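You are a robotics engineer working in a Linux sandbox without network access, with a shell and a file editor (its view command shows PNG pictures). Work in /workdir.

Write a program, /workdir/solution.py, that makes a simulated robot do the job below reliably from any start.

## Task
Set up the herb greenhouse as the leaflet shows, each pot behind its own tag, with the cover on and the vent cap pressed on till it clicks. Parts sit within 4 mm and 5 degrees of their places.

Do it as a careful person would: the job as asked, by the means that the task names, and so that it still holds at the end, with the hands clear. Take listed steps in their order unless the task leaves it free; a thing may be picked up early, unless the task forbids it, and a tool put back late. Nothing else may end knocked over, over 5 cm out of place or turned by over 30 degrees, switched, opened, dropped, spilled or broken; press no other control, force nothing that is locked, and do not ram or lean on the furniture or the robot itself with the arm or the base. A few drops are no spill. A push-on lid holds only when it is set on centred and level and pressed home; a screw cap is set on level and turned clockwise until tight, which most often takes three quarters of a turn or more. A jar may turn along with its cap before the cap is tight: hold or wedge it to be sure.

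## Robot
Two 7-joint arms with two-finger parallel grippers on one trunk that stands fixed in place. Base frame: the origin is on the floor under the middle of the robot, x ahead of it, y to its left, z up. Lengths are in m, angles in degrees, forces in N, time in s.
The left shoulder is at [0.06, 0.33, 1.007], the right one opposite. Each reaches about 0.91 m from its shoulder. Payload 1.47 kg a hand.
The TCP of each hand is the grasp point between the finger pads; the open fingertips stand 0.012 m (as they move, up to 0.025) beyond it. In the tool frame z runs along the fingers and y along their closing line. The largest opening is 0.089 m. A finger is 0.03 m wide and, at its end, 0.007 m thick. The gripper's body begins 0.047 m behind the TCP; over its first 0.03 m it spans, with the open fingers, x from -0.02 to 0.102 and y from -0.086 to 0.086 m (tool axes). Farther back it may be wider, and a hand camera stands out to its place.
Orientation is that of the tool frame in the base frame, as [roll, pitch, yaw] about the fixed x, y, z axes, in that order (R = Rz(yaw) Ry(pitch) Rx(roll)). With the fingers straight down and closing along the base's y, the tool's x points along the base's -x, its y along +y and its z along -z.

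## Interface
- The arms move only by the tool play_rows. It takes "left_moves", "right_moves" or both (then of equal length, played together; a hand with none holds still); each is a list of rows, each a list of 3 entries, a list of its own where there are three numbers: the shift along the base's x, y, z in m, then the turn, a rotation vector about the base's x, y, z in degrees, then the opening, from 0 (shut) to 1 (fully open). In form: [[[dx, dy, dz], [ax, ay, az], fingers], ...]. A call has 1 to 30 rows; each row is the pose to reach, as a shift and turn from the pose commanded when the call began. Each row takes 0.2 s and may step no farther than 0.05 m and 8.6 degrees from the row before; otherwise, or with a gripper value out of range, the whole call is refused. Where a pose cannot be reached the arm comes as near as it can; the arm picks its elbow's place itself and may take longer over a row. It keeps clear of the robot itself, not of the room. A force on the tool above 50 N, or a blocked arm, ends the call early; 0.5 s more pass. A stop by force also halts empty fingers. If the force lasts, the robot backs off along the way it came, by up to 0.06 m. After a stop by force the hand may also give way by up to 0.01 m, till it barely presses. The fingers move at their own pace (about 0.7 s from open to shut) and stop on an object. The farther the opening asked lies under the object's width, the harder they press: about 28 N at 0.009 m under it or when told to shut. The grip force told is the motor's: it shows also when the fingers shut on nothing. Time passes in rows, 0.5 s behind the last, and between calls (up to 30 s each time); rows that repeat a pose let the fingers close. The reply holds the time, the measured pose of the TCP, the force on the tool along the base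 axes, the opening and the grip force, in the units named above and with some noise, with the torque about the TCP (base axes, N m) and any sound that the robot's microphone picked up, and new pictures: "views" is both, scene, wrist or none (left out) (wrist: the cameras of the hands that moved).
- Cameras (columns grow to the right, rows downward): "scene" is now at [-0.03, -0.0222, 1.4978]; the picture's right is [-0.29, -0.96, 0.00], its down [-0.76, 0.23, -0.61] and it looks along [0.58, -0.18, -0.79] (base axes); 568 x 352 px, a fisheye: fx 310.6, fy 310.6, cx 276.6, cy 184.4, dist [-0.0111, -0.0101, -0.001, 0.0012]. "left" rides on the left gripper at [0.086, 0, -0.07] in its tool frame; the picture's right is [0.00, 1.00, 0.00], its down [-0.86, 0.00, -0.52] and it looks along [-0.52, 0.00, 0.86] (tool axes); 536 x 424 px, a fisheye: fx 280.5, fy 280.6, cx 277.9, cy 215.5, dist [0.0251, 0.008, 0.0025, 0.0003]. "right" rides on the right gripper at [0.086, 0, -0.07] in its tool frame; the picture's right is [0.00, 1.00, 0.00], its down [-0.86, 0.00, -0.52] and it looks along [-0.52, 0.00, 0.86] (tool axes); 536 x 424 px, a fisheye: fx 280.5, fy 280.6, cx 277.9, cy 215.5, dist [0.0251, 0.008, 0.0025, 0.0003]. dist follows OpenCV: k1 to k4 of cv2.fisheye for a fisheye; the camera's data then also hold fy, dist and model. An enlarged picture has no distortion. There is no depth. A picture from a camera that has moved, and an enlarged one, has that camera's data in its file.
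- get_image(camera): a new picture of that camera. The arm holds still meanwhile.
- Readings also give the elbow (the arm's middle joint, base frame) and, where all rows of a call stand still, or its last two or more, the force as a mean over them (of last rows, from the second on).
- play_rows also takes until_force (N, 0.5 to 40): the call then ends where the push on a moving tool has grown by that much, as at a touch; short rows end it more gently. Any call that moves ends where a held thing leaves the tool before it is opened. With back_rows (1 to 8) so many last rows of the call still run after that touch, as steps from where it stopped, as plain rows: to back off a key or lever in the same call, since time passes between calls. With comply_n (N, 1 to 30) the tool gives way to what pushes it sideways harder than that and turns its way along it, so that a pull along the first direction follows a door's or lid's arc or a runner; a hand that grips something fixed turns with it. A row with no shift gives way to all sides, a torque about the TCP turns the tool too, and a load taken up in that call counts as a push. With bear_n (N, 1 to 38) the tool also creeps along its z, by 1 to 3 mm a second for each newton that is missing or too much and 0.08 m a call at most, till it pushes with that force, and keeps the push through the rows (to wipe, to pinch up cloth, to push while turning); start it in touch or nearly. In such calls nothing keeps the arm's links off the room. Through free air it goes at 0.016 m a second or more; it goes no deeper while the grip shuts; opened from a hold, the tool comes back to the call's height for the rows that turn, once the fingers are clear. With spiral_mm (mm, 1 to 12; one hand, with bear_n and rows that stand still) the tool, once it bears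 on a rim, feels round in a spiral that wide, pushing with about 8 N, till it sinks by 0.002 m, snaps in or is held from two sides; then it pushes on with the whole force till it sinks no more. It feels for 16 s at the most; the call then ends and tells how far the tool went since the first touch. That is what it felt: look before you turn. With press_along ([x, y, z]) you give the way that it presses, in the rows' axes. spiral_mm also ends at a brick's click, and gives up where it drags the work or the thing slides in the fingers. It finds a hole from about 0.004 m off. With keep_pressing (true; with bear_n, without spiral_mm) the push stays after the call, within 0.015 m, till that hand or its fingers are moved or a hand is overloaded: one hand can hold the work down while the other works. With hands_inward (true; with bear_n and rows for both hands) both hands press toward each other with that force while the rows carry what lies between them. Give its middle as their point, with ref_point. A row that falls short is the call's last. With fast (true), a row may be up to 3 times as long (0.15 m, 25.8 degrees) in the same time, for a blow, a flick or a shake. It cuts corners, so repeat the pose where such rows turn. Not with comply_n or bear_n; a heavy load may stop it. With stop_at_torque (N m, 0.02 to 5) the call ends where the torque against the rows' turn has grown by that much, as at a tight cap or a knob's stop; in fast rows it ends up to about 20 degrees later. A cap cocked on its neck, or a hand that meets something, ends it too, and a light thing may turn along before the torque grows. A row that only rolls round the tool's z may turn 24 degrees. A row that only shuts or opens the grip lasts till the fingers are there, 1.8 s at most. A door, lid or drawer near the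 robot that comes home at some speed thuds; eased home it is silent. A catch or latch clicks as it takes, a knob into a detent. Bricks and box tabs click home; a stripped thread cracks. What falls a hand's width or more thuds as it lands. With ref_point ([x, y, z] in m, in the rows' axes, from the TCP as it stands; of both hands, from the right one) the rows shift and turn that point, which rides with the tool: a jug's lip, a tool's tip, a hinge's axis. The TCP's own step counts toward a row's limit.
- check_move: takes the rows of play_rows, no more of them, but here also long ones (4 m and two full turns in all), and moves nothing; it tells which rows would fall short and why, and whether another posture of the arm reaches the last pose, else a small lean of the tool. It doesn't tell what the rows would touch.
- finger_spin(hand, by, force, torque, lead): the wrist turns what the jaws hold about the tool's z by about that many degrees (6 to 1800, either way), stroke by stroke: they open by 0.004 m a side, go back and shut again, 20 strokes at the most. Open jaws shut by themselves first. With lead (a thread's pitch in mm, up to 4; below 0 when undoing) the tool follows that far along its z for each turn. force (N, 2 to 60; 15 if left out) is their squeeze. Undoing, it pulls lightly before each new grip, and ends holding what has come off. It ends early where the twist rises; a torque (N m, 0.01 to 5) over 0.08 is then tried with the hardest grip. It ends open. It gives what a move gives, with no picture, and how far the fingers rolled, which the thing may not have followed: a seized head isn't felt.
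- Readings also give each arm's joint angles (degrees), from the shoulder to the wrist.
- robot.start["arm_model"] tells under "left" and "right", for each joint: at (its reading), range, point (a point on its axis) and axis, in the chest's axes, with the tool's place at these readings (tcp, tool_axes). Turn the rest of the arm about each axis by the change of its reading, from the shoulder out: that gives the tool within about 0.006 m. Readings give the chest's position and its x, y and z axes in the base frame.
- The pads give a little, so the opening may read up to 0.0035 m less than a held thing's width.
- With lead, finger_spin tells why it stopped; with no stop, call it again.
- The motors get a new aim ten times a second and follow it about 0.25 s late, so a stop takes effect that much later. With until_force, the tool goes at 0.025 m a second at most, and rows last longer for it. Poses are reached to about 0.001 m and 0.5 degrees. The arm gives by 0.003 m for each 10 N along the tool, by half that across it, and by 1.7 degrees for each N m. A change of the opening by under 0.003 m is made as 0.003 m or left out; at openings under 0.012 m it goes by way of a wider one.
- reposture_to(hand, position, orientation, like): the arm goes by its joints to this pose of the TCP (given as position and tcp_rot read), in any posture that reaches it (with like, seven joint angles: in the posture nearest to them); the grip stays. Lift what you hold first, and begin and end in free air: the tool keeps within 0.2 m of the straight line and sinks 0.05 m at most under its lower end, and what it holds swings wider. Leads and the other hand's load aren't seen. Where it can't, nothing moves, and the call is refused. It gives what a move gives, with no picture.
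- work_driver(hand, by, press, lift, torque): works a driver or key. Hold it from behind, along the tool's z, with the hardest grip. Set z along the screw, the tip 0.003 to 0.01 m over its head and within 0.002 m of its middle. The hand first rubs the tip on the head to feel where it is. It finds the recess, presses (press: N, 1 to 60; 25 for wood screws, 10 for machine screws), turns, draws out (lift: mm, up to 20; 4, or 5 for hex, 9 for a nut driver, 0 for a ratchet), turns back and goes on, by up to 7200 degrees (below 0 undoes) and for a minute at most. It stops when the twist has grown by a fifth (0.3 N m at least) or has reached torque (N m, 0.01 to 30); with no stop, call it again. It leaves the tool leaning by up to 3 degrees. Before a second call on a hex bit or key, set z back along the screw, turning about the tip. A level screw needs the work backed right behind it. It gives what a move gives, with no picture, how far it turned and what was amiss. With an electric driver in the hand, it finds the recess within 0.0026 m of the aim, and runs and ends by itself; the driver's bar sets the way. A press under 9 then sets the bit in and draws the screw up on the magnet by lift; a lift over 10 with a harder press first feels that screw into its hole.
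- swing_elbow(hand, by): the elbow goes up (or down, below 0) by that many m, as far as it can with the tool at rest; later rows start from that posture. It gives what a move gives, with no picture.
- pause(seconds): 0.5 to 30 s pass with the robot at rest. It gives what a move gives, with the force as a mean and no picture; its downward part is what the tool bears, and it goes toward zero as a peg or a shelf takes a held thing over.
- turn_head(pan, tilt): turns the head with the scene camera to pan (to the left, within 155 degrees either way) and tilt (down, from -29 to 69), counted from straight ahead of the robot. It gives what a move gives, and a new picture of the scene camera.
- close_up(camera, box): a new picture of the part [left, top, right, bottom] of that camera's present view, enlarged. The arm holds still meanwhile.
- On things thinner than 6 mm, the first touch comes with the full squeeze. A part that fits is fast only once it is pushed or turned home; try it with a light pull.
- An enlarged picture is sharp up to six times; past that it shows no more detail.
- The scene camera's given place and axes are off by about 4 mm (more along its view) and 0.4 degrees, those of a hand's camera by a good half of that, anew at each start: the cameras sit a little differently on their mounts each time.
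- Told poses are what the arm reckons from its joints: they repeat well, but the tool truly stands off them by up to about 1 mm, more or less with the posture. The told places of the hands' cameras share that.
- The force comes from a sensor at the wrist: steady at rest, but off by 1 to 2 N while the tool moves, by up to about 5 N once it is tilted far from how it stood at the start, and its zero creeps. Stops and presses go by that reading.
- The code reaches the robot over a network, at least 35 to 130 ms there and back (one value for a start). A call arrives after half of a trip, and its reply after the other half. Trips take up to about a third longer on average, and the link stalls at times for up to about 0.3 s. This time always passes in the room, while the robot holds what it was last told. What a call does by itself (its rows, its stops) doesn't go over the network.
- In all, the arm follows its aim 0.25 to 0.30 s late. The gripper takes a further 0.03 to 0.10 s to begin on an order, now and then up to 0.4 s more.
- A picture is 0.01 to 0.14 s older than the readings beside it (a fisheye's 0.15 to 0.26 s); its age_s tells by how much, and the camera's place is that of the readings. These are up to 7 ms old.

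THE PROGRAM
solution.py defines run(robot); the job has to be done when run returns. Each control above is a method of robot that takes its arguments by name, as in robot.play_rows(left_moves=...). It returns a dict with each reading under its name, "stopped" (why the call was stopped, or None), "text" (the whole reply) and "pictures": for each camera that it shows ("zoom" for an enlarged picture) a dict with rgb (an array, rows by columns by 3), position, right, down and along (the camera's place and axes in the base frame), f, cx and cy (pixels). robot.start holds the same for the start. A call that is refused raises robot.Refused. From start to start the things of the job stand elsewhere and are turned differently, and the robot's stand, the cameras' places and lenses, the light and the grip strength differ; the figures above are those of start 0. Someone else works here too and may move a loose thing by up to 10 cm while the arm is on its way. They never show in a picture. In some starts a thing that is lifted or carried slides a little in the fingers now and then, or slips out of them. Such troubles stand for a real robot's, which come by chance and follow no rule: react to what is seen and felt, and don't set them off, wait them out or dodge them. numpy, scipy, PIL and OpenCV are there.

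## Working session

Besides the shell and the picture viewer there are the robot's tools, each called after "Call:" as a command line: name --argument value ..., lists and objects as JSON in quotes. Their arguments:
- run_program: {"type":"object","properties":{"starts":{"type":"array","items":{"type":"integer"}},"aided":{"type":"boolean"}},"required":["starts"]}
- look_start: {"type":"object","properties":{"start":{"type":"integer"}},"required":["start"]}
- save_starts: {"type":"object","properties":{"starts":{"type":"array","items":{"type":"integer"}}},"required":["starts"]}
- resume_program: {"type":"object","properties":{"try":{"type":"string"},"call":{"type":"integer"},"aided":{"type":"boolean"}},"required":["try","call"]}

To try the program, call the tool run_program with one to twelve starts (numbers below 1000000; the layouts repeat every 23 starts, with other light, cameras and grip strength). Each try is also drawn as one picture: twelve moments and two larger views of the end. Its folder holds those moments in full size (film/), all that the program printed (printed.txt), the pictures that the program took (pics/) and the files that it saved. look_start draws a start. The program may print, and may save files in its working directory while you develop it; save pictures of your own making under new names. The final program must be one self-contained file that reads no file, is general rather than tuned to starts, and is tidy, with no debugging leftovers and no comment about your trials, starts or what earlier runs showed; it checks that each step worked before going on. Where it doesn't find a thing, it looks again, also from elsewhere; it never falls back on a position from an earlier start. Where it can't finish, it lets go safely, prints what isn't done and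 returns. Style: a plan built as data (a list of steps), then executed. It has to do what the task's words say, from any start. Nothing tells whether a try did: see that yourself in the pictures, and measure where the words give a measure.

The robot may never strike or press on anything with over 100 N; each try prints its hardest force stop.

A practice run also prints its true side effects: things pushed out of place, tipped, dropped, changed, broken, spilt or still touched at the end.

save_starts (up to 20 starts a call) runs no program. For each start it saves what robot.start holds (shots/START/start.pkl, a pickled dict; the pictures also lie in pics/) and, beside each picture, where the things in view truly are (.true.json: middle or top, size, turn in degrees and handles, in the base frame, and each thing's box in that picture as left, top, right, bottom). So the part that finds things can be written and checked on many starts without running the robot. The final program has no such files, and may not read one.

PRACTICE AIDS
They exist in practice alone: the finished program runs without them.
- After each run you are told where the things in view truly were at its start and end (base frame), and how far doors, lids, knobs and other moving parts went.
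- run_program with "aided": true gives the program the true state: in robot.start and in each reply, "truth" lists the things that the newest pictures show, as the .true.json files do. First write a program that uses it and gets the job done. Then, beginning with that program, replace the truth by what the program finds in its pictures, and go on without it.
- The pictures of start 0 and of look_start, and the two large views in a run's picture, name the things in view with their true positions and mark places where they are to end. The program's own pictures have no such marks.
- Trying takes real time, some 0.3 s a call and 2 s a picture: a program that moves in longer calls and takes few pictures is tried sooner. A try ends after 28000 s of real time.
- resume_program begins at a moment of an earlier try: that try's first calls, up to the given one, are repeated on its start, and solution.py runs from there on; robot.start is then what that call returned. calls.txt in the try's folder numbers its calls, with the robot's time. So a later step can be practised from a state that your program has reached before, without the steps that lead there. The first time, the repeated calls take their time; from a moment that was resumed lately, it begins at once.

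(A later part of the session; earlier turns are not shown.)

Call:
run_program --starts '[23,24,25,26,27,28,29,30,31,32,33,34]' --aided true

```text
start 23: the program crashed; ended at 8 s after 6 calls; force stops 0; side effects: none; picture: runs/017_start23/film.png
truly, at the start (base frame, m): herb trough middle [0.725, 0.005, 0.771], turned -96.0 degrees; pot deck middle [0.669, -0.237, 0.777], turned 2.0 degrees; basil pot middle [0.675, 0.24, 0.789], turned -90.0 degrees; basil tag middle [0.766, 0.34, 0.775], turned -90.0 degrees; chives pot middle [0.765, 0.24, 0.789], turned -40.0 degrees; chives tag middle [0.636, 0.34, 0.775], turned -90.0 degrees; sage pot middle [0.565, 0.239, 0.789], turned -156.0 degrees; sage tag middle [0.701, 0.34, 0.775], turned -90.0 degrees; clear cover middle [0.675, -0.368, 0.798], turned 2.0 degrees; vent cap middle [0.575, 0.34, 0.757], turned -90.0 degrees; right herb greenhouse board middle [0.672, -0.302, 0.751], turned -88.0 degrees
truly, at the end (base frame, m): herb trough middle [0.725, 0.005, 0.771], turned -96.0 degrees; pot deck middle [0.669, -0.237, 0.777], turned 2.0 degrees; basil pot middle [0.675, 0.24, 0.789], turned -90.0 degrees; basil tag middle [0.766, 0.34, 0.775], turned -90.0 degrees; chives pot middle [0.765, 0.24, 0.789], turned -40.0 degrees; chives tag middle [0.636, 0.34, 0.775], turned -90.0 degrees; sage pot middle [0.565, 0.239, 0.789], turned -156.0 degrees; sage tag middle [0.701, 0.34, 0.775], turned -90.0 degrees; clear cover middle [0.675, -0.368, 0.798], turned 2.0 degrees; vent cap middle [0.575, 0.34, 0.757], turned -90.0 degrees; right herb greenhouse board middle [0.672, -0.302, 0.751], turned -88.0 degrees
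rp t 3.0 [ 0.4493 -0.5201  1.05  ] w 0.0887 g 0.1 F [-0.4  0.2 -0.3] [-28. -16.   0. 122.   6.  65. -30.]  []
rp t 6.3 [0.4497 0.5504 1.0501] w 0.0887 g 0.0 F [ 0.1 -0.5  0.2] [-26. -13.  -5. 119.   4.  65. -33.]  []
Traceback (most recent call last):
  File "solution.py", line 478, in run
    try: go(robot)
         ~~^^^^^^^
  File "solution.py", line 489, in go
    keep('leaflet', View(close_up(robot, 'scene', wide, np.array(T['herb greenhouse leaflet']['centre']) + box((-.05, .05), (-.24, .24), (-.14, .14)))), T)
                                                                 ~^^^^^^^^^^^^^^^^^^^^^^^^^^^
KeyError: 'herb greenhouse leaflet'

start 24: the program crashed; ended at 7 s after 6 calls; force stops 0; side effects: none; picture: runs/017_start24/film.png
truly, at the start (base frame, m): herb trough middle [0.714, 0.098, 0.771], turned -86.0 degrees; pot deck middle [0.705, -0.159, 0.777], turned 0.0 degrees; basil pot middle [0.665, 0.344, 0.789], turned -92.0 degrees; basil tag middle [0.76, 0.44, 0.775], turned -92.0 degrees; chives pot middle [0.755, 0.34, 0.789], turned -42.0 degrees; chives tag middle [0.63, 0.445, 0.775], turned -92.0 degrees; sage pot middle [0.576, 0.347, 0.789], turned 8.0 degrees; sage tag middle [0.695, 0.443, 0.775], turned -92.0 degrees; clear cover middle [0.706, -0.29, 0.798], turned 0.0 degrees; vent cap middle [0.569, 0.447, 0.757], turned -92.0 degrees
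truly, at the end (base frame, m): herb trough middle [0.714, 0.098, 0.771], turned -86.0 degrees; pot deck middle [0.705, -0.159, 0.777], turned 0.0 degrees; basil pot middle [0.665, 0.344, 0.789], turned -92.0 degrees; basil tag middle [0.76, 0.44, 0.775], turned -92.0 degrees; chives pot middle [0.755, 0.34, 0.789], turned -42.0 degrees; chives tag middle [0.63, 0.445, 0.775], turned -92.0 degrees; sage pot middle [0.576, 0.347, 0.789], turned 8.0 degrees; sage tag middle [0.695, 0.443, 0.775], turned -92.0 degrees; clear cover middle [0.706, -0.29, 0.798], turned 0.0 degrees; vent cap middle [0.569, 0.447, 0.757], turned -92.0 degrees; left herb greenhouse board middle [0.682, 0.388, 0.758], turned -92.0 degrees
rp t 3.0 [ 0.4498 -0.5204  1.0505] w 0.0889 g 0.1 F [0. 0. 0.] [-29. -16.   1. 122.   6.  65. -30.]  []
rp t 6.0 [0.4501 0.5508 1.0495] w 0.0889 g 0.1 F [ 0.2 -0.2  0.3] [-26. -13.  -6. 120.   4.  65. -33.]  []
Traceback (most recent call last):
  File "solution.py", line 478, in run
    try: go(robot)
         ~~^^^^^^^
  File "solution.py", line 489, in go
    keep('leaflet', View(close_up(robot, 'scene', wide, np.array(T['herb greenhouse leaflet']['centre']) + box((-.05, .05), (-.24, .24), (-.14, .14)))), T)
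                                                                 ~^^^^^^^^^^^^^^^^^^^^^^^^^^^
KeyError: 'herb greenhouse leaflet'

start 25: the program crashed; ended at 7 s after 6 calls; force stops 0; side effects: none; picture: runs/017_start25/film.png
truly, at the start (base frame, m): herb trough middle [0.693, 0.056, 0.771], turned -100.0 degrees; pot deck middle [0.706, -0.203, 0.777], turned -2.0 degrees; basil pot middle [0.675, 0.29, 0.789], turned -90.0 degrees; basil tag middle [0.765, 0.39, 0.775], turned -90.0 degrees; chives pot middle [0.76, 0.275, 0.789], turned -4.0 degrees; chives tag middle [0.635, 0.39, 0.775], turned -90.0 degrees; sage pot middle [0.585, 0.29, 0.789], turned 10.0 degrees; sage tag middle [0.7, 0.39, 0.775], turned -90.0 degrees; clear cover middle [0.702, -0.334, 0.798], turned -2.0 degrees; vent cap middle [0.575, 0.39, 0.757], turned -90.0 degrees
truly, at the end (base frame, m): herb trough middle [0.693, 0.056, 0.771], turned -100.0 degrees; pot deck middle [0.706, -0.203, 0.777], turned -2.0 degrees; basil pot middle [0.675, 0.29, 0.789], turned -90.0 degrees; basil tag middle [0.765, 0.39, 0.775], turned -90.0 degrees; chives pot middle [0.76, 0.275, 0.789], turned -4.0 degrees; chives tag middle [0.635, 0.39, 0.775], turned -90.0 degrees; sage pot middle [0.585, 0.29, 0.789], turned 10.0 degrees; sage tag middle [0.7, 0.39, 0.775], turned -90.0 degrees; clear cover middle [0.702, -0.334, 0.798], turned -2.0 degrees; vent cap middle [0.575, 0.39, 0.757], turned -90.0 degrees; left herb greenhouse board middle [0.69, 0.335, 0.758], turned -90.0 degrees
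rp t 3.0 [ 0.4494 -0.5203  1.0499] w 0.0887 g 0.0 F [-0.1 -0.1 -0.2] [-29. -16.   0. 122.   5.  65. -30.]  []
rp t 6.0 [0.4497 0.5505 1.0502] w 0.0887 g 0.1 F [-0.1  0.1  0.2] [-25. -13.  -6. 120.   4.  65. -33.]  []
Traceback (most recent call last):
  File "solution.py", line 478, in run
    try: go(robot)
         ~~^^^^^^^
  File "solution.py", line 489, in go
    keep('leaflet', View(close_up(robot, 'scene', wide, np.array(T['herb greenhouse leaflet']['centre']) + box((-.05, .05), (-.24, .24), (-.14, .14)))), T)
                                                                 ~^^^^^^^^^^^^^^^^^^^^^^^^^^^
KeyError: 'herb greenhouse leaflet'

start 26: the program crashed; ended at 9 s after 6 calls; force stops 0; side effects: none; picture: runs/017_start26/film.png
truly, at the start (base frame, m): herb trough middle [0.696, -0.007, 0.771], turned -101.0 degrees; pot deck middle [0.676, -0.257, 0.777], turned 4.0 degrees; basil pot middle [0.677, 0.241, 0.789], turned -92.0 degrees; basil tag middle [0.771, 0.338, 0.775], turned -92.0 degrees; chives pot middle [0.767, 0.238, 0.789], turned -42.0 degrees; chives tag middle [0.641, 0.342, 0.775], turned -92.0 degrees; sage pot middle [0.587, 0.244, 0.789], turned 8.0 degrees; sage tag middle [0.706, 0.34, 0.775], turned -92.0 degrees; clear cover middle [0.684, -0.388, 0.798], turned 4.0 degrees; vent cap middle [0.58, 0.344, 0.757], turned -92.0 degrees
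truly, at the end (base frame, m): herb trough middle [0.696, -0.007, 0.771], turned -101.0 degrees; pot deck middle [0.676, -0.257, 0.777], turned 4.0 degrees; basil pot middle [0.677, 0.241, 0.789], turned -92.0 degrees; basil tag middle [0.771, 0.338, 0.775], turned -92.0 degrees; chives pot middle [0.767, 0.238, 0.789], turned -42.0 degrees; chives tag middle [0.641, 0.342, 0.775], turned -92.0 degrees; sage pot middle [0.587, 0.244, 0.789], turned 8.0 degrees; sage tag middle [0.706, 0.34, 0.775], turned -92.0 degrees; clear cover middle [0.684, -0.388, 0.798], turned 4.0 degrees; vent cap middle [0.58, 0.344, 0.757], turned -92.0 degrees; right herb greenhouse board middle [0.68, -0.322, 0.751], turned -86.0 degrees
rp t 3.0 [ 0.4495 -0.5201  1.0501] w 0.0888 g 0.2 F [-0.4  0.2  0.2] [-28. -16.   0. 122.   5.  65. -30.]  []
rp t 7.0 [0.45   0.5503 1.0501] w 0.0888 g 0.1 F [ 0.2  0.  -0.2] [-24. -13.  -7. 119.   4.  65. -32.]  []
Traceback (most recent call last):
  File "solution.py", line 478, in run
    try: go(robot)
         ~~^^^^^^^
  File "solution.py", line 489, in go
    keep('leaflet', View(close_up(robot, 'scene', wide, np.array(T['herb greenhouse leaflet']['centre']) + box((-.05, .05), (-.24, .24), (-.14, .14)))), T)
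                                                                 ~^^^^^^^^^^^^^^^^^^^^^^^^^^^
KeyError: 'herb greenhouse leaflet'

start 27: the program crashed; ended at 9 s after 6 calls; force stops 0; side effects: none; picture: runs/017_start27/film.png
truly, at the start (base frame, m): herb trough middle [0.704, -0.011, 0.771], turned -91.0 degrees; pot deck middle [0.701, -0.259, 0.777], turned -7.0 degrees; basil pot middle [0.682, 0.243, 0.789], turned -85.0 degrees; basil tag middle [0.764, 0.35, 0.775], turned -85.0 degrees; chives pot middle [0.771, 0.25, 0.789], turned -35.0 degrees; chives tag middle [0.634, 0.339, 0.775], turned -85.0 degrees; sage pot middle [0.577, 0.226, 0.789], turned 135.0 degrees; sage tag middle [0.699, 0.345, 0.775], turned -85.0 degrees; clear cover middle [0.685, -0.389, 0.798], turned -7.0 degrees; vent cap middle [0.574, 0.335, 0.757], turned -85.0 degrees
truly, at the end (base frame, m): herb trough middle [0.704, -0.011, 0.771], turned -91.0 degrees; pot deck middle [0.701, -0.259, 0.777], turned -7.0 degrees; basil pot middle [0.682, 0.243, 0.789], turned -85.0 degrees; basil tag middle [0.764, 0.35, 0.775], turned -85.0 degrees; chives pot middle [0.771, 0.25, 0.789], turned -35.0 degrees; chives tag middle [0.634, 0.339, 0.775], turned -85.0 degrees; sage pot middle [0.577, 0.226, 0.789], turned 135.0 degrees; sage tag middle [0.699, 0.345, 0.775], turned -85.0 degrees; clear cover middle [0.685, -0.389, 0.798], turned -7.0 degrees; vent cap middle [0.574, 0.335, 0.757], turned -85.0 degrees; right herb greenhouse board middle [0.693, -0.324, 0.751], turned -97.0 degrees
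rp t 3.0 [ 0.4499 -0.5205  1.0498] w 0.0888 g 0.1 F [ 0.1  0.2 -0.2] [-29. -16.   0. 122.   5.  65. -30.]  []
rp t 7.0 [0.4502 0.5496 1.0494] w 0.0888 g 0.1 F [0.2 0.  0.1] [-23. -13.  -8. 119.   4.  65. -32.]  []
Traceback (most recent call last):
  File "solution.py", line 478, in run
    try: go(robot)
         ~~^^^^^^^
  File "solution.py", line 489, in go
    keep('leaflet', View(close_up(robot, 'scene', wide, np.array(T['herb greenhouse leaflet']['centre']) + box((-.05, .05), (-.24, .24), (-.14, .14)))), T)
                                                                 ~^^^^^^^^^^^^^^^^^^^^^^^^^^^
KeyError: 'herb greenhouse leaflet'

start 28: the program crashed; ended at 9 s after 6 calls; force stops 0; side effects: none; picture: runs/017_start28/film.png
truly, at the start (base frame, m): herb trough middle [0.706, 0.112, 0.771], turned -84.0 degrees; pot deck middle [0.696, -0.153, 0.777], turned -3.0 degrees; basil pot middle [0.675, 0.34, 0.789], turned -90.0 degrees; basil tag middle [0.765, 0.44, 0.775], turned -90.0 degrees; chives pot middle [0.75, 0.338, 0.789], turned -91.0 degrees; chives tag middle [0.635, 0.44, 0.775], turned -90.0 degrees; sage pot middle [0.585, 0.34, 0.789], turned 10.0 degrees; sage tag middle [0.7, 0.44, 0.775], turned -90.0 degrees; clear cover middle [0.69, -0.284, 0.798], turned -3.0 degrees; vent cap middle [0.575, 0.44, 0.757], turned -90.0 degrees; left herb greenhouse board middle [0.69, 0.385, 0.758], turned -90.0 degrees
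truly, at the end (base frame, m): herb trough middle [0.706, 0.112, 0.771], turned -84.0 degrees; pot deck middle [0.696, -0.153, 0.777], turned -3.0 degrees; basil pot middle [0.675, 0.34, 0.789], turned -90.0 degrees; basil tag middle [0.765, 0.44, 0.775], turned -90.0 degrees; chives pot middle [0.75, 0.338, 0.789], turned -91.0 degrees; chives tag middle [0.635, 0.44, 0.775], turned -90.0 degrees; sage pot middle [0.585, 0.34, 0.789], turned 10.0 degrees; sage tag middle [0.7, 0.44, 0.775], turned -90.0 degrees; clear cover middle [0.69, -0.284, 0.798], turned -3.0 degrees; vent cap middle [0.575, 0.44, 0.757], turned -90.0 degrees; left herb greenhouse board middle [0.69, 0.385, 0.758], turned -90.0 degrees
rp t 3.0 [ 0.4497 -0.5204  1.0502] w 0.0889 g 0.1 F [-0.3 -0.3  0.1] [-28. -16.  -0. 122.   5.  65. -30.]  []
rp t 7.4 [0.4502 0.55   1.05  ] w 0.0889 g 0.0 F [ 0.1  0.1 -0.2] [-29. -13.  -2. 119.   5.  65. -33.]  []
Traceback (most recent call last):
  File "solution.py", line 478, in run
    try: go(robot)
         ~~^^^^^^^
  File "solution.py", line 489, in go
    keep('leaflet', View(close_up(robot, 'scene', wide, np.array(T['herb greenhouse leaflet']['centre']) + box((-.05, .05), (-.24, .24), (-.14, .14)))), T)
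                                                                 ~^^^^^^^^^^^^^^^^^^^^^^^^^^^
KeyError: 'herb greenhouse leaflet'

start 29: the program crashed; ended at 7 s after 6 calls; force stops 0; side effects: none; picture: runs/017_start29/film.png
truly, at the start (base frame, m): herb trough middle [0.696, -0.005, 0.771], turned -91.0 degrees; pot deck middle [0.669, -0.236, 0.777], turned 2.0 degrees; basil pot middle [0.675, 0.24, 0.789], turned -90.0 degrees; basil tag middle [0.766, 0.34, 0.775], turned -90.0 degrees; chives pot middle [0.765, 0.24, 0.789], turned -40.0 degrees; chives tag middle [0.636, 0.34, 0.775], turned -90.0 degrees; sage pot middle [0.601, 0.229, 0.789], turned 81.0 degrees; sage tag middle [0.701, 0.34, 0.775], turned -90.0 degrees; clear cover middle [0.674, -0.367, 0.798], turned 2.0 degrees; vent cap middle [0.575, 0.34, 0.757], turned -90.0 degrees; left herb greenhouse board middle [0.69, 0.285, 0.758], turned -90.0 degrees; right herb greenhouse board middle [0.671, -0.301, 0.751], turned -88.0 degrees
truly, at the end (base frame, m): herb trough middle [0.696, -0.005, 0.771], turned -91.0 degrees; pot deck middle [0.669, -0.236, 0.777], turned 2.0 degrees; basil pot middle [0.675, 0.24, 0.789], turned -90.0 degrees; basil tag middle [0.766, 0.34, 0.775], turned -90.0 degrees; chives pot middle [0.765, 0.24, 0.789], turned -40.0 degrees; chives tag middle [0.636, 0.34, 0.775], turned -90.0 degrees; sage pot middle [0.601, 0.229, 0.789], turned 81.0 degrees; sage tag middle [0.701, 0.34, 0.775], turned -90.0 degrees; clear cover middle [0.674, -0.367, 0.798], turned 2.0 degrees; vent cap middle [0.575, 0.34, 0.757], turned -90.0 degrees; right herb greenhouse board middle [0.671, -0.301, 0.751], turned -88.0 degrees
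rp t 3.0 [ 0.4504 -0.5202  1.0499] w 0.089 g 0.1 F [ 0.2 -0.2 -0.1] [-29. -16.   0. 122.   6.  65. -30.]  []
rp t 5.9 [0.4495 0.5499 1.0504] w 0.089 g 0.1 F [ 0.  -0.1  0. ] [-26. -13.  -5. 119.   4.  65. -33.]  []
Traceback (most recent call last):
  File "solution.py", line 478, in run
    try: go(robot)
         ~~^^^^^^^
  File "solution.py", line 489, in go
    keep('leaflet', View(close_up(robot, 'scene', wide, np.array(T['herb greenhouse leaflet']['centre']) + box((-.05, .05), (-.24, .24), (-.14, .14)))), T)
                                                                 ~^^^^^^^^^^^^^^^^^^^^^^^^^^^
KeyError: 'herb greenhouse leaflet'

start 30: the program crashed; ended at 8 s after 6 calls; force stops 0; side effects: none; picture: runs/017_start30/film.png
truly, at the start (base frame, m): herb trough middle [0.709, -0.002, 0.771], turned -100.0 degrees; pot deck middle [0.699, -0.239, 0.777], turned -1.0 degrees; basil pot middle [0.673, 0.243, 0.789], turned -89.0 degrees; basil tag middle [0.761, 0.345, 0.775], turned -89.0 degrees; chives pot middle [0.763, 0.245, 0.789], turned -39.0 degrees; chives tag middle [0.632, 0.342, 0.775], turned -89.0 degrees; sage pot middle [0.598, 0.236, 0.789], turned 26.0 degrees; sage tag middle [0.697, 0.344, 0.775], turned -89.0 degrees; clear cover middle [0.696, -0.37, 0.798], turned -1.0 degrees; vent cap middle [0.571, 0.341, 0.757], turned -89.0 degrees
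truly, at the end (base frame, m): herb trough middle [0.709, -0.002, 0.771], turned -100.0 degrees; pot deck middle [0.699, -0.239, 0.777], turned -1.0 degrees; basil pot middle [0.673, 0.243, 0.789], turned -89.0 degrees; basil tag middle [0.761, 0.345, 0.775], turned -89.0 degrees; chives pot middle [0.763, 0.245, 0.789], turned -39.0 degrees; chives tag middle [0.632, 0.342, 0.775], turned -89.0 degrees; sage pot middle [0.598, 0.236, 0.789], turned 26.0 degrees; sage tag middle [0.697, 0.344, 0.775], turned -89.0 degrees; clear cover middle [0.696, -0.37, 0.798], turned -1.0 degrees; vent cap middle [0.571, 0.341, 0.757], turned -89.0 degrees; right herb greenhouse board middle [0.697, -0.304, 0.751], turned -91.0 degrees
rp t 2.9 [ 0.4494 -0.5202  1.0501] w 0.0888 g 0.0 F [0.1 0.2 0.4] [-29. -16.   0. 122.   6.  65. -30.]  []
rp t 7.0 [0.4503 0.5503 1.0502] w 0.0888 g 0.0 F [0. 0. 0.] [-23. -13.  -8. 119.   4.  65. -32.]  []
Traceback (most recent call last):
  File "solution.py", line 478, in run
    try: go(robot)
         ~~^^^^^^^
  File "solution.py", line 489, in go
    keep('leaflet', View(close_up(robot, 'scene', wide, np.array(T['herb greenhouse leaflet']['centre']) + box((-.05, .05), (-.24, .24), (-.14, .14)))), T)
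                                                                 ~^^^^^^^^^^^^^^^^^^^^^^^^^^^
KeyError: 'herb greenhouse leaflet'

start 31: the program crashed; ended at 9 s after 6 calls; force stops 0; side effects: none; picture: runs/017_start31/film.png
truly, at the start (base frame, m): herb trough middle [0.73, -0.014, 0.771], turned -85.0 degrees; pot deck middle [0.674, -0.248, 0.777], turned -1.0 degrees; basil pot middle [0.675, 0.24, 0.789], turned -90.0 degrees; basil tag middle [0.766, 0.34, 0.775], turned -90.0 degrees; chives pot middle [0.765, 0.24, 0.789], turned -40.0 degrees; chives tag middle [0.636, 0.34, 0.775], turned -90.0 degrees; sage pot middle [0.567, 0.224, 0.789], turned -36.0 degrees; sage tag middle [0.701, 0.34, 0.775], turned -90.0 degrees; clear cover middle [0.671, -0.379, 0.798], turned -1.0 degrees; vent cap middle [0.575, 0.34, 0.757], turned -90.0 degrees; right herb greenhouse board middle [0.672, -0.313, 0.751], turned -91.0 degrees
truly, at the end (base frame, m): herb trough middle [0.73, -0.014, 0.771], turned -85.0 degrees; pot deck middle [0.674, -0.248, 0.777], turned -1.0 degrees; basil pot middle [0.675, 0.24, 0.789], turned -90.0 degrees; basil tag middle [0.766, 0.34, 0.775], turned -90.0 degrees; chives pot middle [0.765, 0.24, 0.789], turned -40.0 degrees; chives tag middle [0.636, 0.34, 0.775], turned -90.0 degrees; sage pot middle [0.567, 0.224, 0.789], turned -36.0 degrees; sage tag middle [0.701, 0.34, 0.775], turned -90.0 degrees; clear cover middle [0.671, -0.379, 0.798], turned -1.0 degrees; vent cap middle [0.575, 0.34, 0.757], turned -90.0 degrees; right herb greenhouse board middle [0.672, -0.313, 0.751], turned -91.0 degrees
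rp t 3.0 [ 0.4501 -0.5205  1.0501] w 0.0888 g 0.1 F [ 0.2 -0.1  0.1] [-29. -16.   1. 122.   6.  65. -30.]  []
rp t 7.1 [0.4502 0.5503 1.0499] w 0.0888 g 0.0 F [-0.4  0.  -0.1] [-28. -13.  -4. 119.   4.  65. -33.]  []
Traceback (most recent call last):
  File "solution.py", line 478, in run
    try: go(robot)
         ~~^^^^^^^
  File "solution.py", line 489, in go
    keep('leaflet', View(close_up(robot, 'scene', wide, np.array(T['herb greenhouse leaflet']['centre']) + box((-.05, .05), (-.24, .24), (-.14, .14)))), T)
                                                                 ~^^^^^^^^^^^^^^^^^^^^^^^^^^^
KeyError: 'herb greenhouse leaflet'

start 32: the program crashed; ended at 9 s after 6 calls; force stops 0; side effects: none; picture: runs/017_start32/film.png
truly, at the start (base frame, m): herb trough middle [0.725, 0.092, 0.771], turned -82.0 degrees; pot deck middle [0.693, -0.152, 0.777], turned 2.0 degrees; basil pot middle [0.669, 0.338, 0.789], turned -88.0 degrees; basil tag middle [0.755, 0.441, 0.775], turned -88.0 degrees; chives pot middle [0.771, 0.329, 0.789], turned -146.0 degrees; chives tag middle [0.625, 0.436, 0.775], turned -88.0 degrees; sage pot middle [0.579, 0.334, 0.789], turned 12.0 degrees; sage tag middle [0.69, 0.439, 0.775], turned -88.0 degrees; clear cover middle [0.698, -0.283, 0.798], turned 2.0 degrees; vent cap middle [0.575, 0.418, 0.757], turned -61.0 degrees; left herb greenhouse board middle [0.682, 0.383, 0.758], turned -88.0 degrees
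truly, at the end (base frame, m): herb trough middle [0.725, 0.092, 0.771], turned -82.0 degrees; pot deck middle [0.693, -0.152, 0.777], turned 2.0 degrees; basil pot middle [0.669, 0.338, 0.789], turned -88.0 degrees; basil tag middle [0.755, 0.441, 0.775], turned -88.0 degrees; chives pot middle [0.771, 0.329, 0.789], turned -146.0 degrees; chives tag middle [0.625, 0.436, 0.775], turned -88.0 degrees; sage pot middle [0.579, 0.334, 0.789], turned 12.0 degrees; sage tag middle [0.69, 0.439, 0.775], turned -88.0 degrees; clear cover middle [0.698, -0.283, 0.798], turned 2.0 degrees; vent cap middle [0.575, 0.418, 0.757], turned -61.0 degrees; left herb greenhouse board middle [0.682, 0.383, 0.758], turned -88.0 degrees
rp t 2.9 [ 0.4499 -0.5205  1.0502] w 0.0888 g 0.0 F [ 0.7 -0.2 -0.2] [-28. -16.  -0. 122.   5.  65. -30.]  []
rp t 7.4 [0.4505 0.5503 1.0502] w 0.0888 g 0.1 F [-0.1 -0.1  0. ] [-29. -13.  -2. 119.   5.  65. -33.]  []
Traceback (most recent call last):
  File "solution.py", line 478, in run
    try: go(robot)
         ~~^^^^^^^
  File "solution.py", line 489, in go
    keep('leaflet', View(close_up(robot, 'scene', wide, np.array(T['herb greenhouse leaflet']['centre']) + box((-.05, .05), (-.24, .24), (-.14, .14)))), T)
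                                                                 ~^^^^^^^^^^^^^^^^^^^^^^^^^^^
KeyError: 'herb greenhouse leaflet'

start 33: the program crashed; ended at 8 s after 6 calls; force stops 0; side effects: none; picture: runs/017_start33/film.png
truly, at the start (base frame, m): herb trough middle [0.718, -0.049, 0.771], turned -105.0 degrees; pot deck middle [0.699, -0.315, 0.777], turned -5.0 degrees; basil pot middle [0.675, 0.19, 0.789], turned -90.0 degrees; basil tag middle [0.765, 0.29, 0.775], turned -90.0 degrees; chives pot middle [0.779, 0.205, 0.789], turned 24.0 degrees; chives tag middle [0.635, 0.29, 0.775], turned -90.0 degrees; sage pot middle [0.585, 0.19, 0.789], turned 10.0 degrees; sage tag middle [0.7, 0.29, 0.775], turned -90.0 degrees; clear cover middle [0.689, -0.445, 0.798], turned -5.0 degrees; vent cap middle [0.581, 0.278, 0.757], turned -159.0 degrees; left herb greenhouse board middle [0.69, 0.235, 0.758], turned -90.0 degrees
truly, at the end (base frame, m): herb trough middle [0.718, -0.049, 0.771], turned -105.0 degrees; pot deck middle [0.699, -0.315, 0.777], turned -5.0 degrees; basil pot middle [0.675, 0.19, 0.789], turned -90.0 degrees; basil tag middle [0.765, 0.29, 0.775], turned -90.0 degrees; chives pot middle [0.779, 0.205, 0.789], turned 24.0 degrees; chives tag middle [0.635, 0.29, 0.775], turned -90.0 degrees; sage pot middle [0.585, 0.19, 0.789], turned 10.0 degrees; sage tag middle [0.7, 0.29, 0.775], turned -90.0 degrees; clear cover middle [0.689, -0.445, 0.798], turned -5.0 degrees; vent cap middle [0.581, 0.278, 0.757], turned -159.0 degrees; right herb greenhouse board middle [0.694, -0.38, 0.751], turned -95.0 degrees
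rp t 3.0 [ 0.4505 -0.5205  1.0504] w 0.0889 g 0.0 F [0.1 0.2 0.5] [-29. -16.   0. 122.   6.  65. -30.]  []
rp t 6.0 [0.4503 0.5497 1.0498] w 0.0889 g 0.0 F [ 0.2 -0.2  0.3] [-26. -13.  -6. 119.   5.  65. -33.]  []
Traceback (most recent call last):
  File "solution.py", line 478, in run
    try: go(robot)
         ~~^^^^^^^
  File "solution.py", line 489, in go
    keep('leaflet', View(close_up(robot, 'scene', wide, np.array(T['herb greenhouse leaflet']['centre']) + box((-.05, .05), (-.24, .24), (-.14, .14)))), T)
                                                                 ~^^^^^^^^^^^^^^^^^^^^^^^^^^^
KeyError: 'herb greenhouse leaflet'

start 34: the program crashed; ended at 8 s after 6 calls; force stops 0; side effects: none; picture: runs/017_start34/film.png
truly, at the start (base frame, m): herb trough middle [0.719, 0.108, 0.771], turned -98.0 degrees; pot deck middle [0.676, -0.139, 0.777], turned 1.0 degrees; basil pot middle [0.673, 0.341, 0.789], turned -89.0 degrees; basil tag middle [0.762, 0.443, 0.775], turned -89.0 degrees; chives pot middle [0.763, 0.343, 0.789], turned -39.0 degrees; chives tag middle [0.632, 0.441, 0.775], turned -89.0 degrees; sage pot middle [0.583, 0.331, 0.789], turned 7.0 degrees; sage tag middle [0.697, 0.442, 0.775], turned -89.0 degrees; clear cover middle [0.678, -0.27, 0.798], turned 1.0 degrees; vent cap middle [0.571, 0.44, 0.757], turned -89.0 degrees; right herb greenhouse board middle [0.677, -0.204, 0.751], turned -89.0 degrees; left herb greenhouse board middle [0.687, 0.387, 0.758], turned -89.0 degrees
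truly, at the end (base frame, m): herb trough middle [0.719, 0.108, 0.771], turned -98.0 degrees; pot deck middle [0.676, -0.139, 0.777], turned 1.0 degrees; basil pot middle [0.673, 0.341, 0.789], turned -89.0 degrees; basil tag middle [0.762, 0.443, 0.775], turned -89.0 degrees; chives pot middle [0.763, 0.343, 0.789], turned -39.0 degrees; chives tag middle [0.632, 0.441, 0.775], turned -89.0 degrees; sage pot middle [0.583, 0.331, 0.789], turned 7.0 degrees; sage tag middle [0.697, 0.442, 0.775], turned -89.0 degrees; clear cover middle [0.678, -0.27, 0.798], turned 1.0 degrees; vent cap middle [0.571, 0.44, 0.757], turned -89.0 degrees; left herb greenhouse board middle [0.687, 0.387, 0.758], turned -89.0 degrees
rp t 3.1 [ 0.4498 -0.5209  1.05  ] w 0.0888 g 0.0 F [ 0.3 -0.1  0.1] [-29. -16.   0. 122.   5.  65. -30.]  []
rp t 6.2 [0.4501 0.5498 1.0497] w 0.0888 g 0.0 F [-0.1 -0.1 -0.1] [-27. -13.  -5. 120.   5.  65. -33.]  []
Traceback (most recent call last):
  File "solution.py", line 478, in run
    try: go(robot)
         ~~^^^^^^^
  File "solution.py", line 489, in go
    keep('leaflet', View(close_up(robot, 'scene', wide, np.array(T['herb greenhouse leaflet']['centre']) + box((-.05, .05), (-.24, .24), (-.14, .14)))), T)
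                                                                 ~^^^^^^^^^^^^^^^^^^^^^^^^^^^
KeyError: 'herb greenhouse leaflet'
```

```bash
cd /workdir; ls; wc -l src/*.py *.py
```

```text
ba.py
common.py
dbg.py
dev.py
e1.py
e10.py
e2.py
e3.py
e4.py
e5.py
e6.py
e7.py
e8.py
e9.py
fing.py
geo.py
kin.py
lib0.py
mk.sh
mont.py
pics
runs
shots
solution.py
src
start0
sv.py
t.py
t2.py
tmp
   11 src/a_head.py
   75 src/b_geom.py
   99 src/d_view.py
   78 src/e_fit.py
   79 src/f_parts.py
  110 src/g_arm.py
   61 ba.py
   13 common.py
   14 dbg.py
   36 dev.py
   14 e1.py
   25 e10.py
   33 e2.py
   23 e3.py
   82 e4.py
   37 e5.py
   17 e6.py
   38 e7.py
   54 e8.py
   25 e9.py
   45 fing.py
   27 geo.py
   32 kin.py
   74 lib0.py
   14 mont.py
  504 solution.py
   14 sv.py
   17 t.py
   39 t2.py
 1690 total
```

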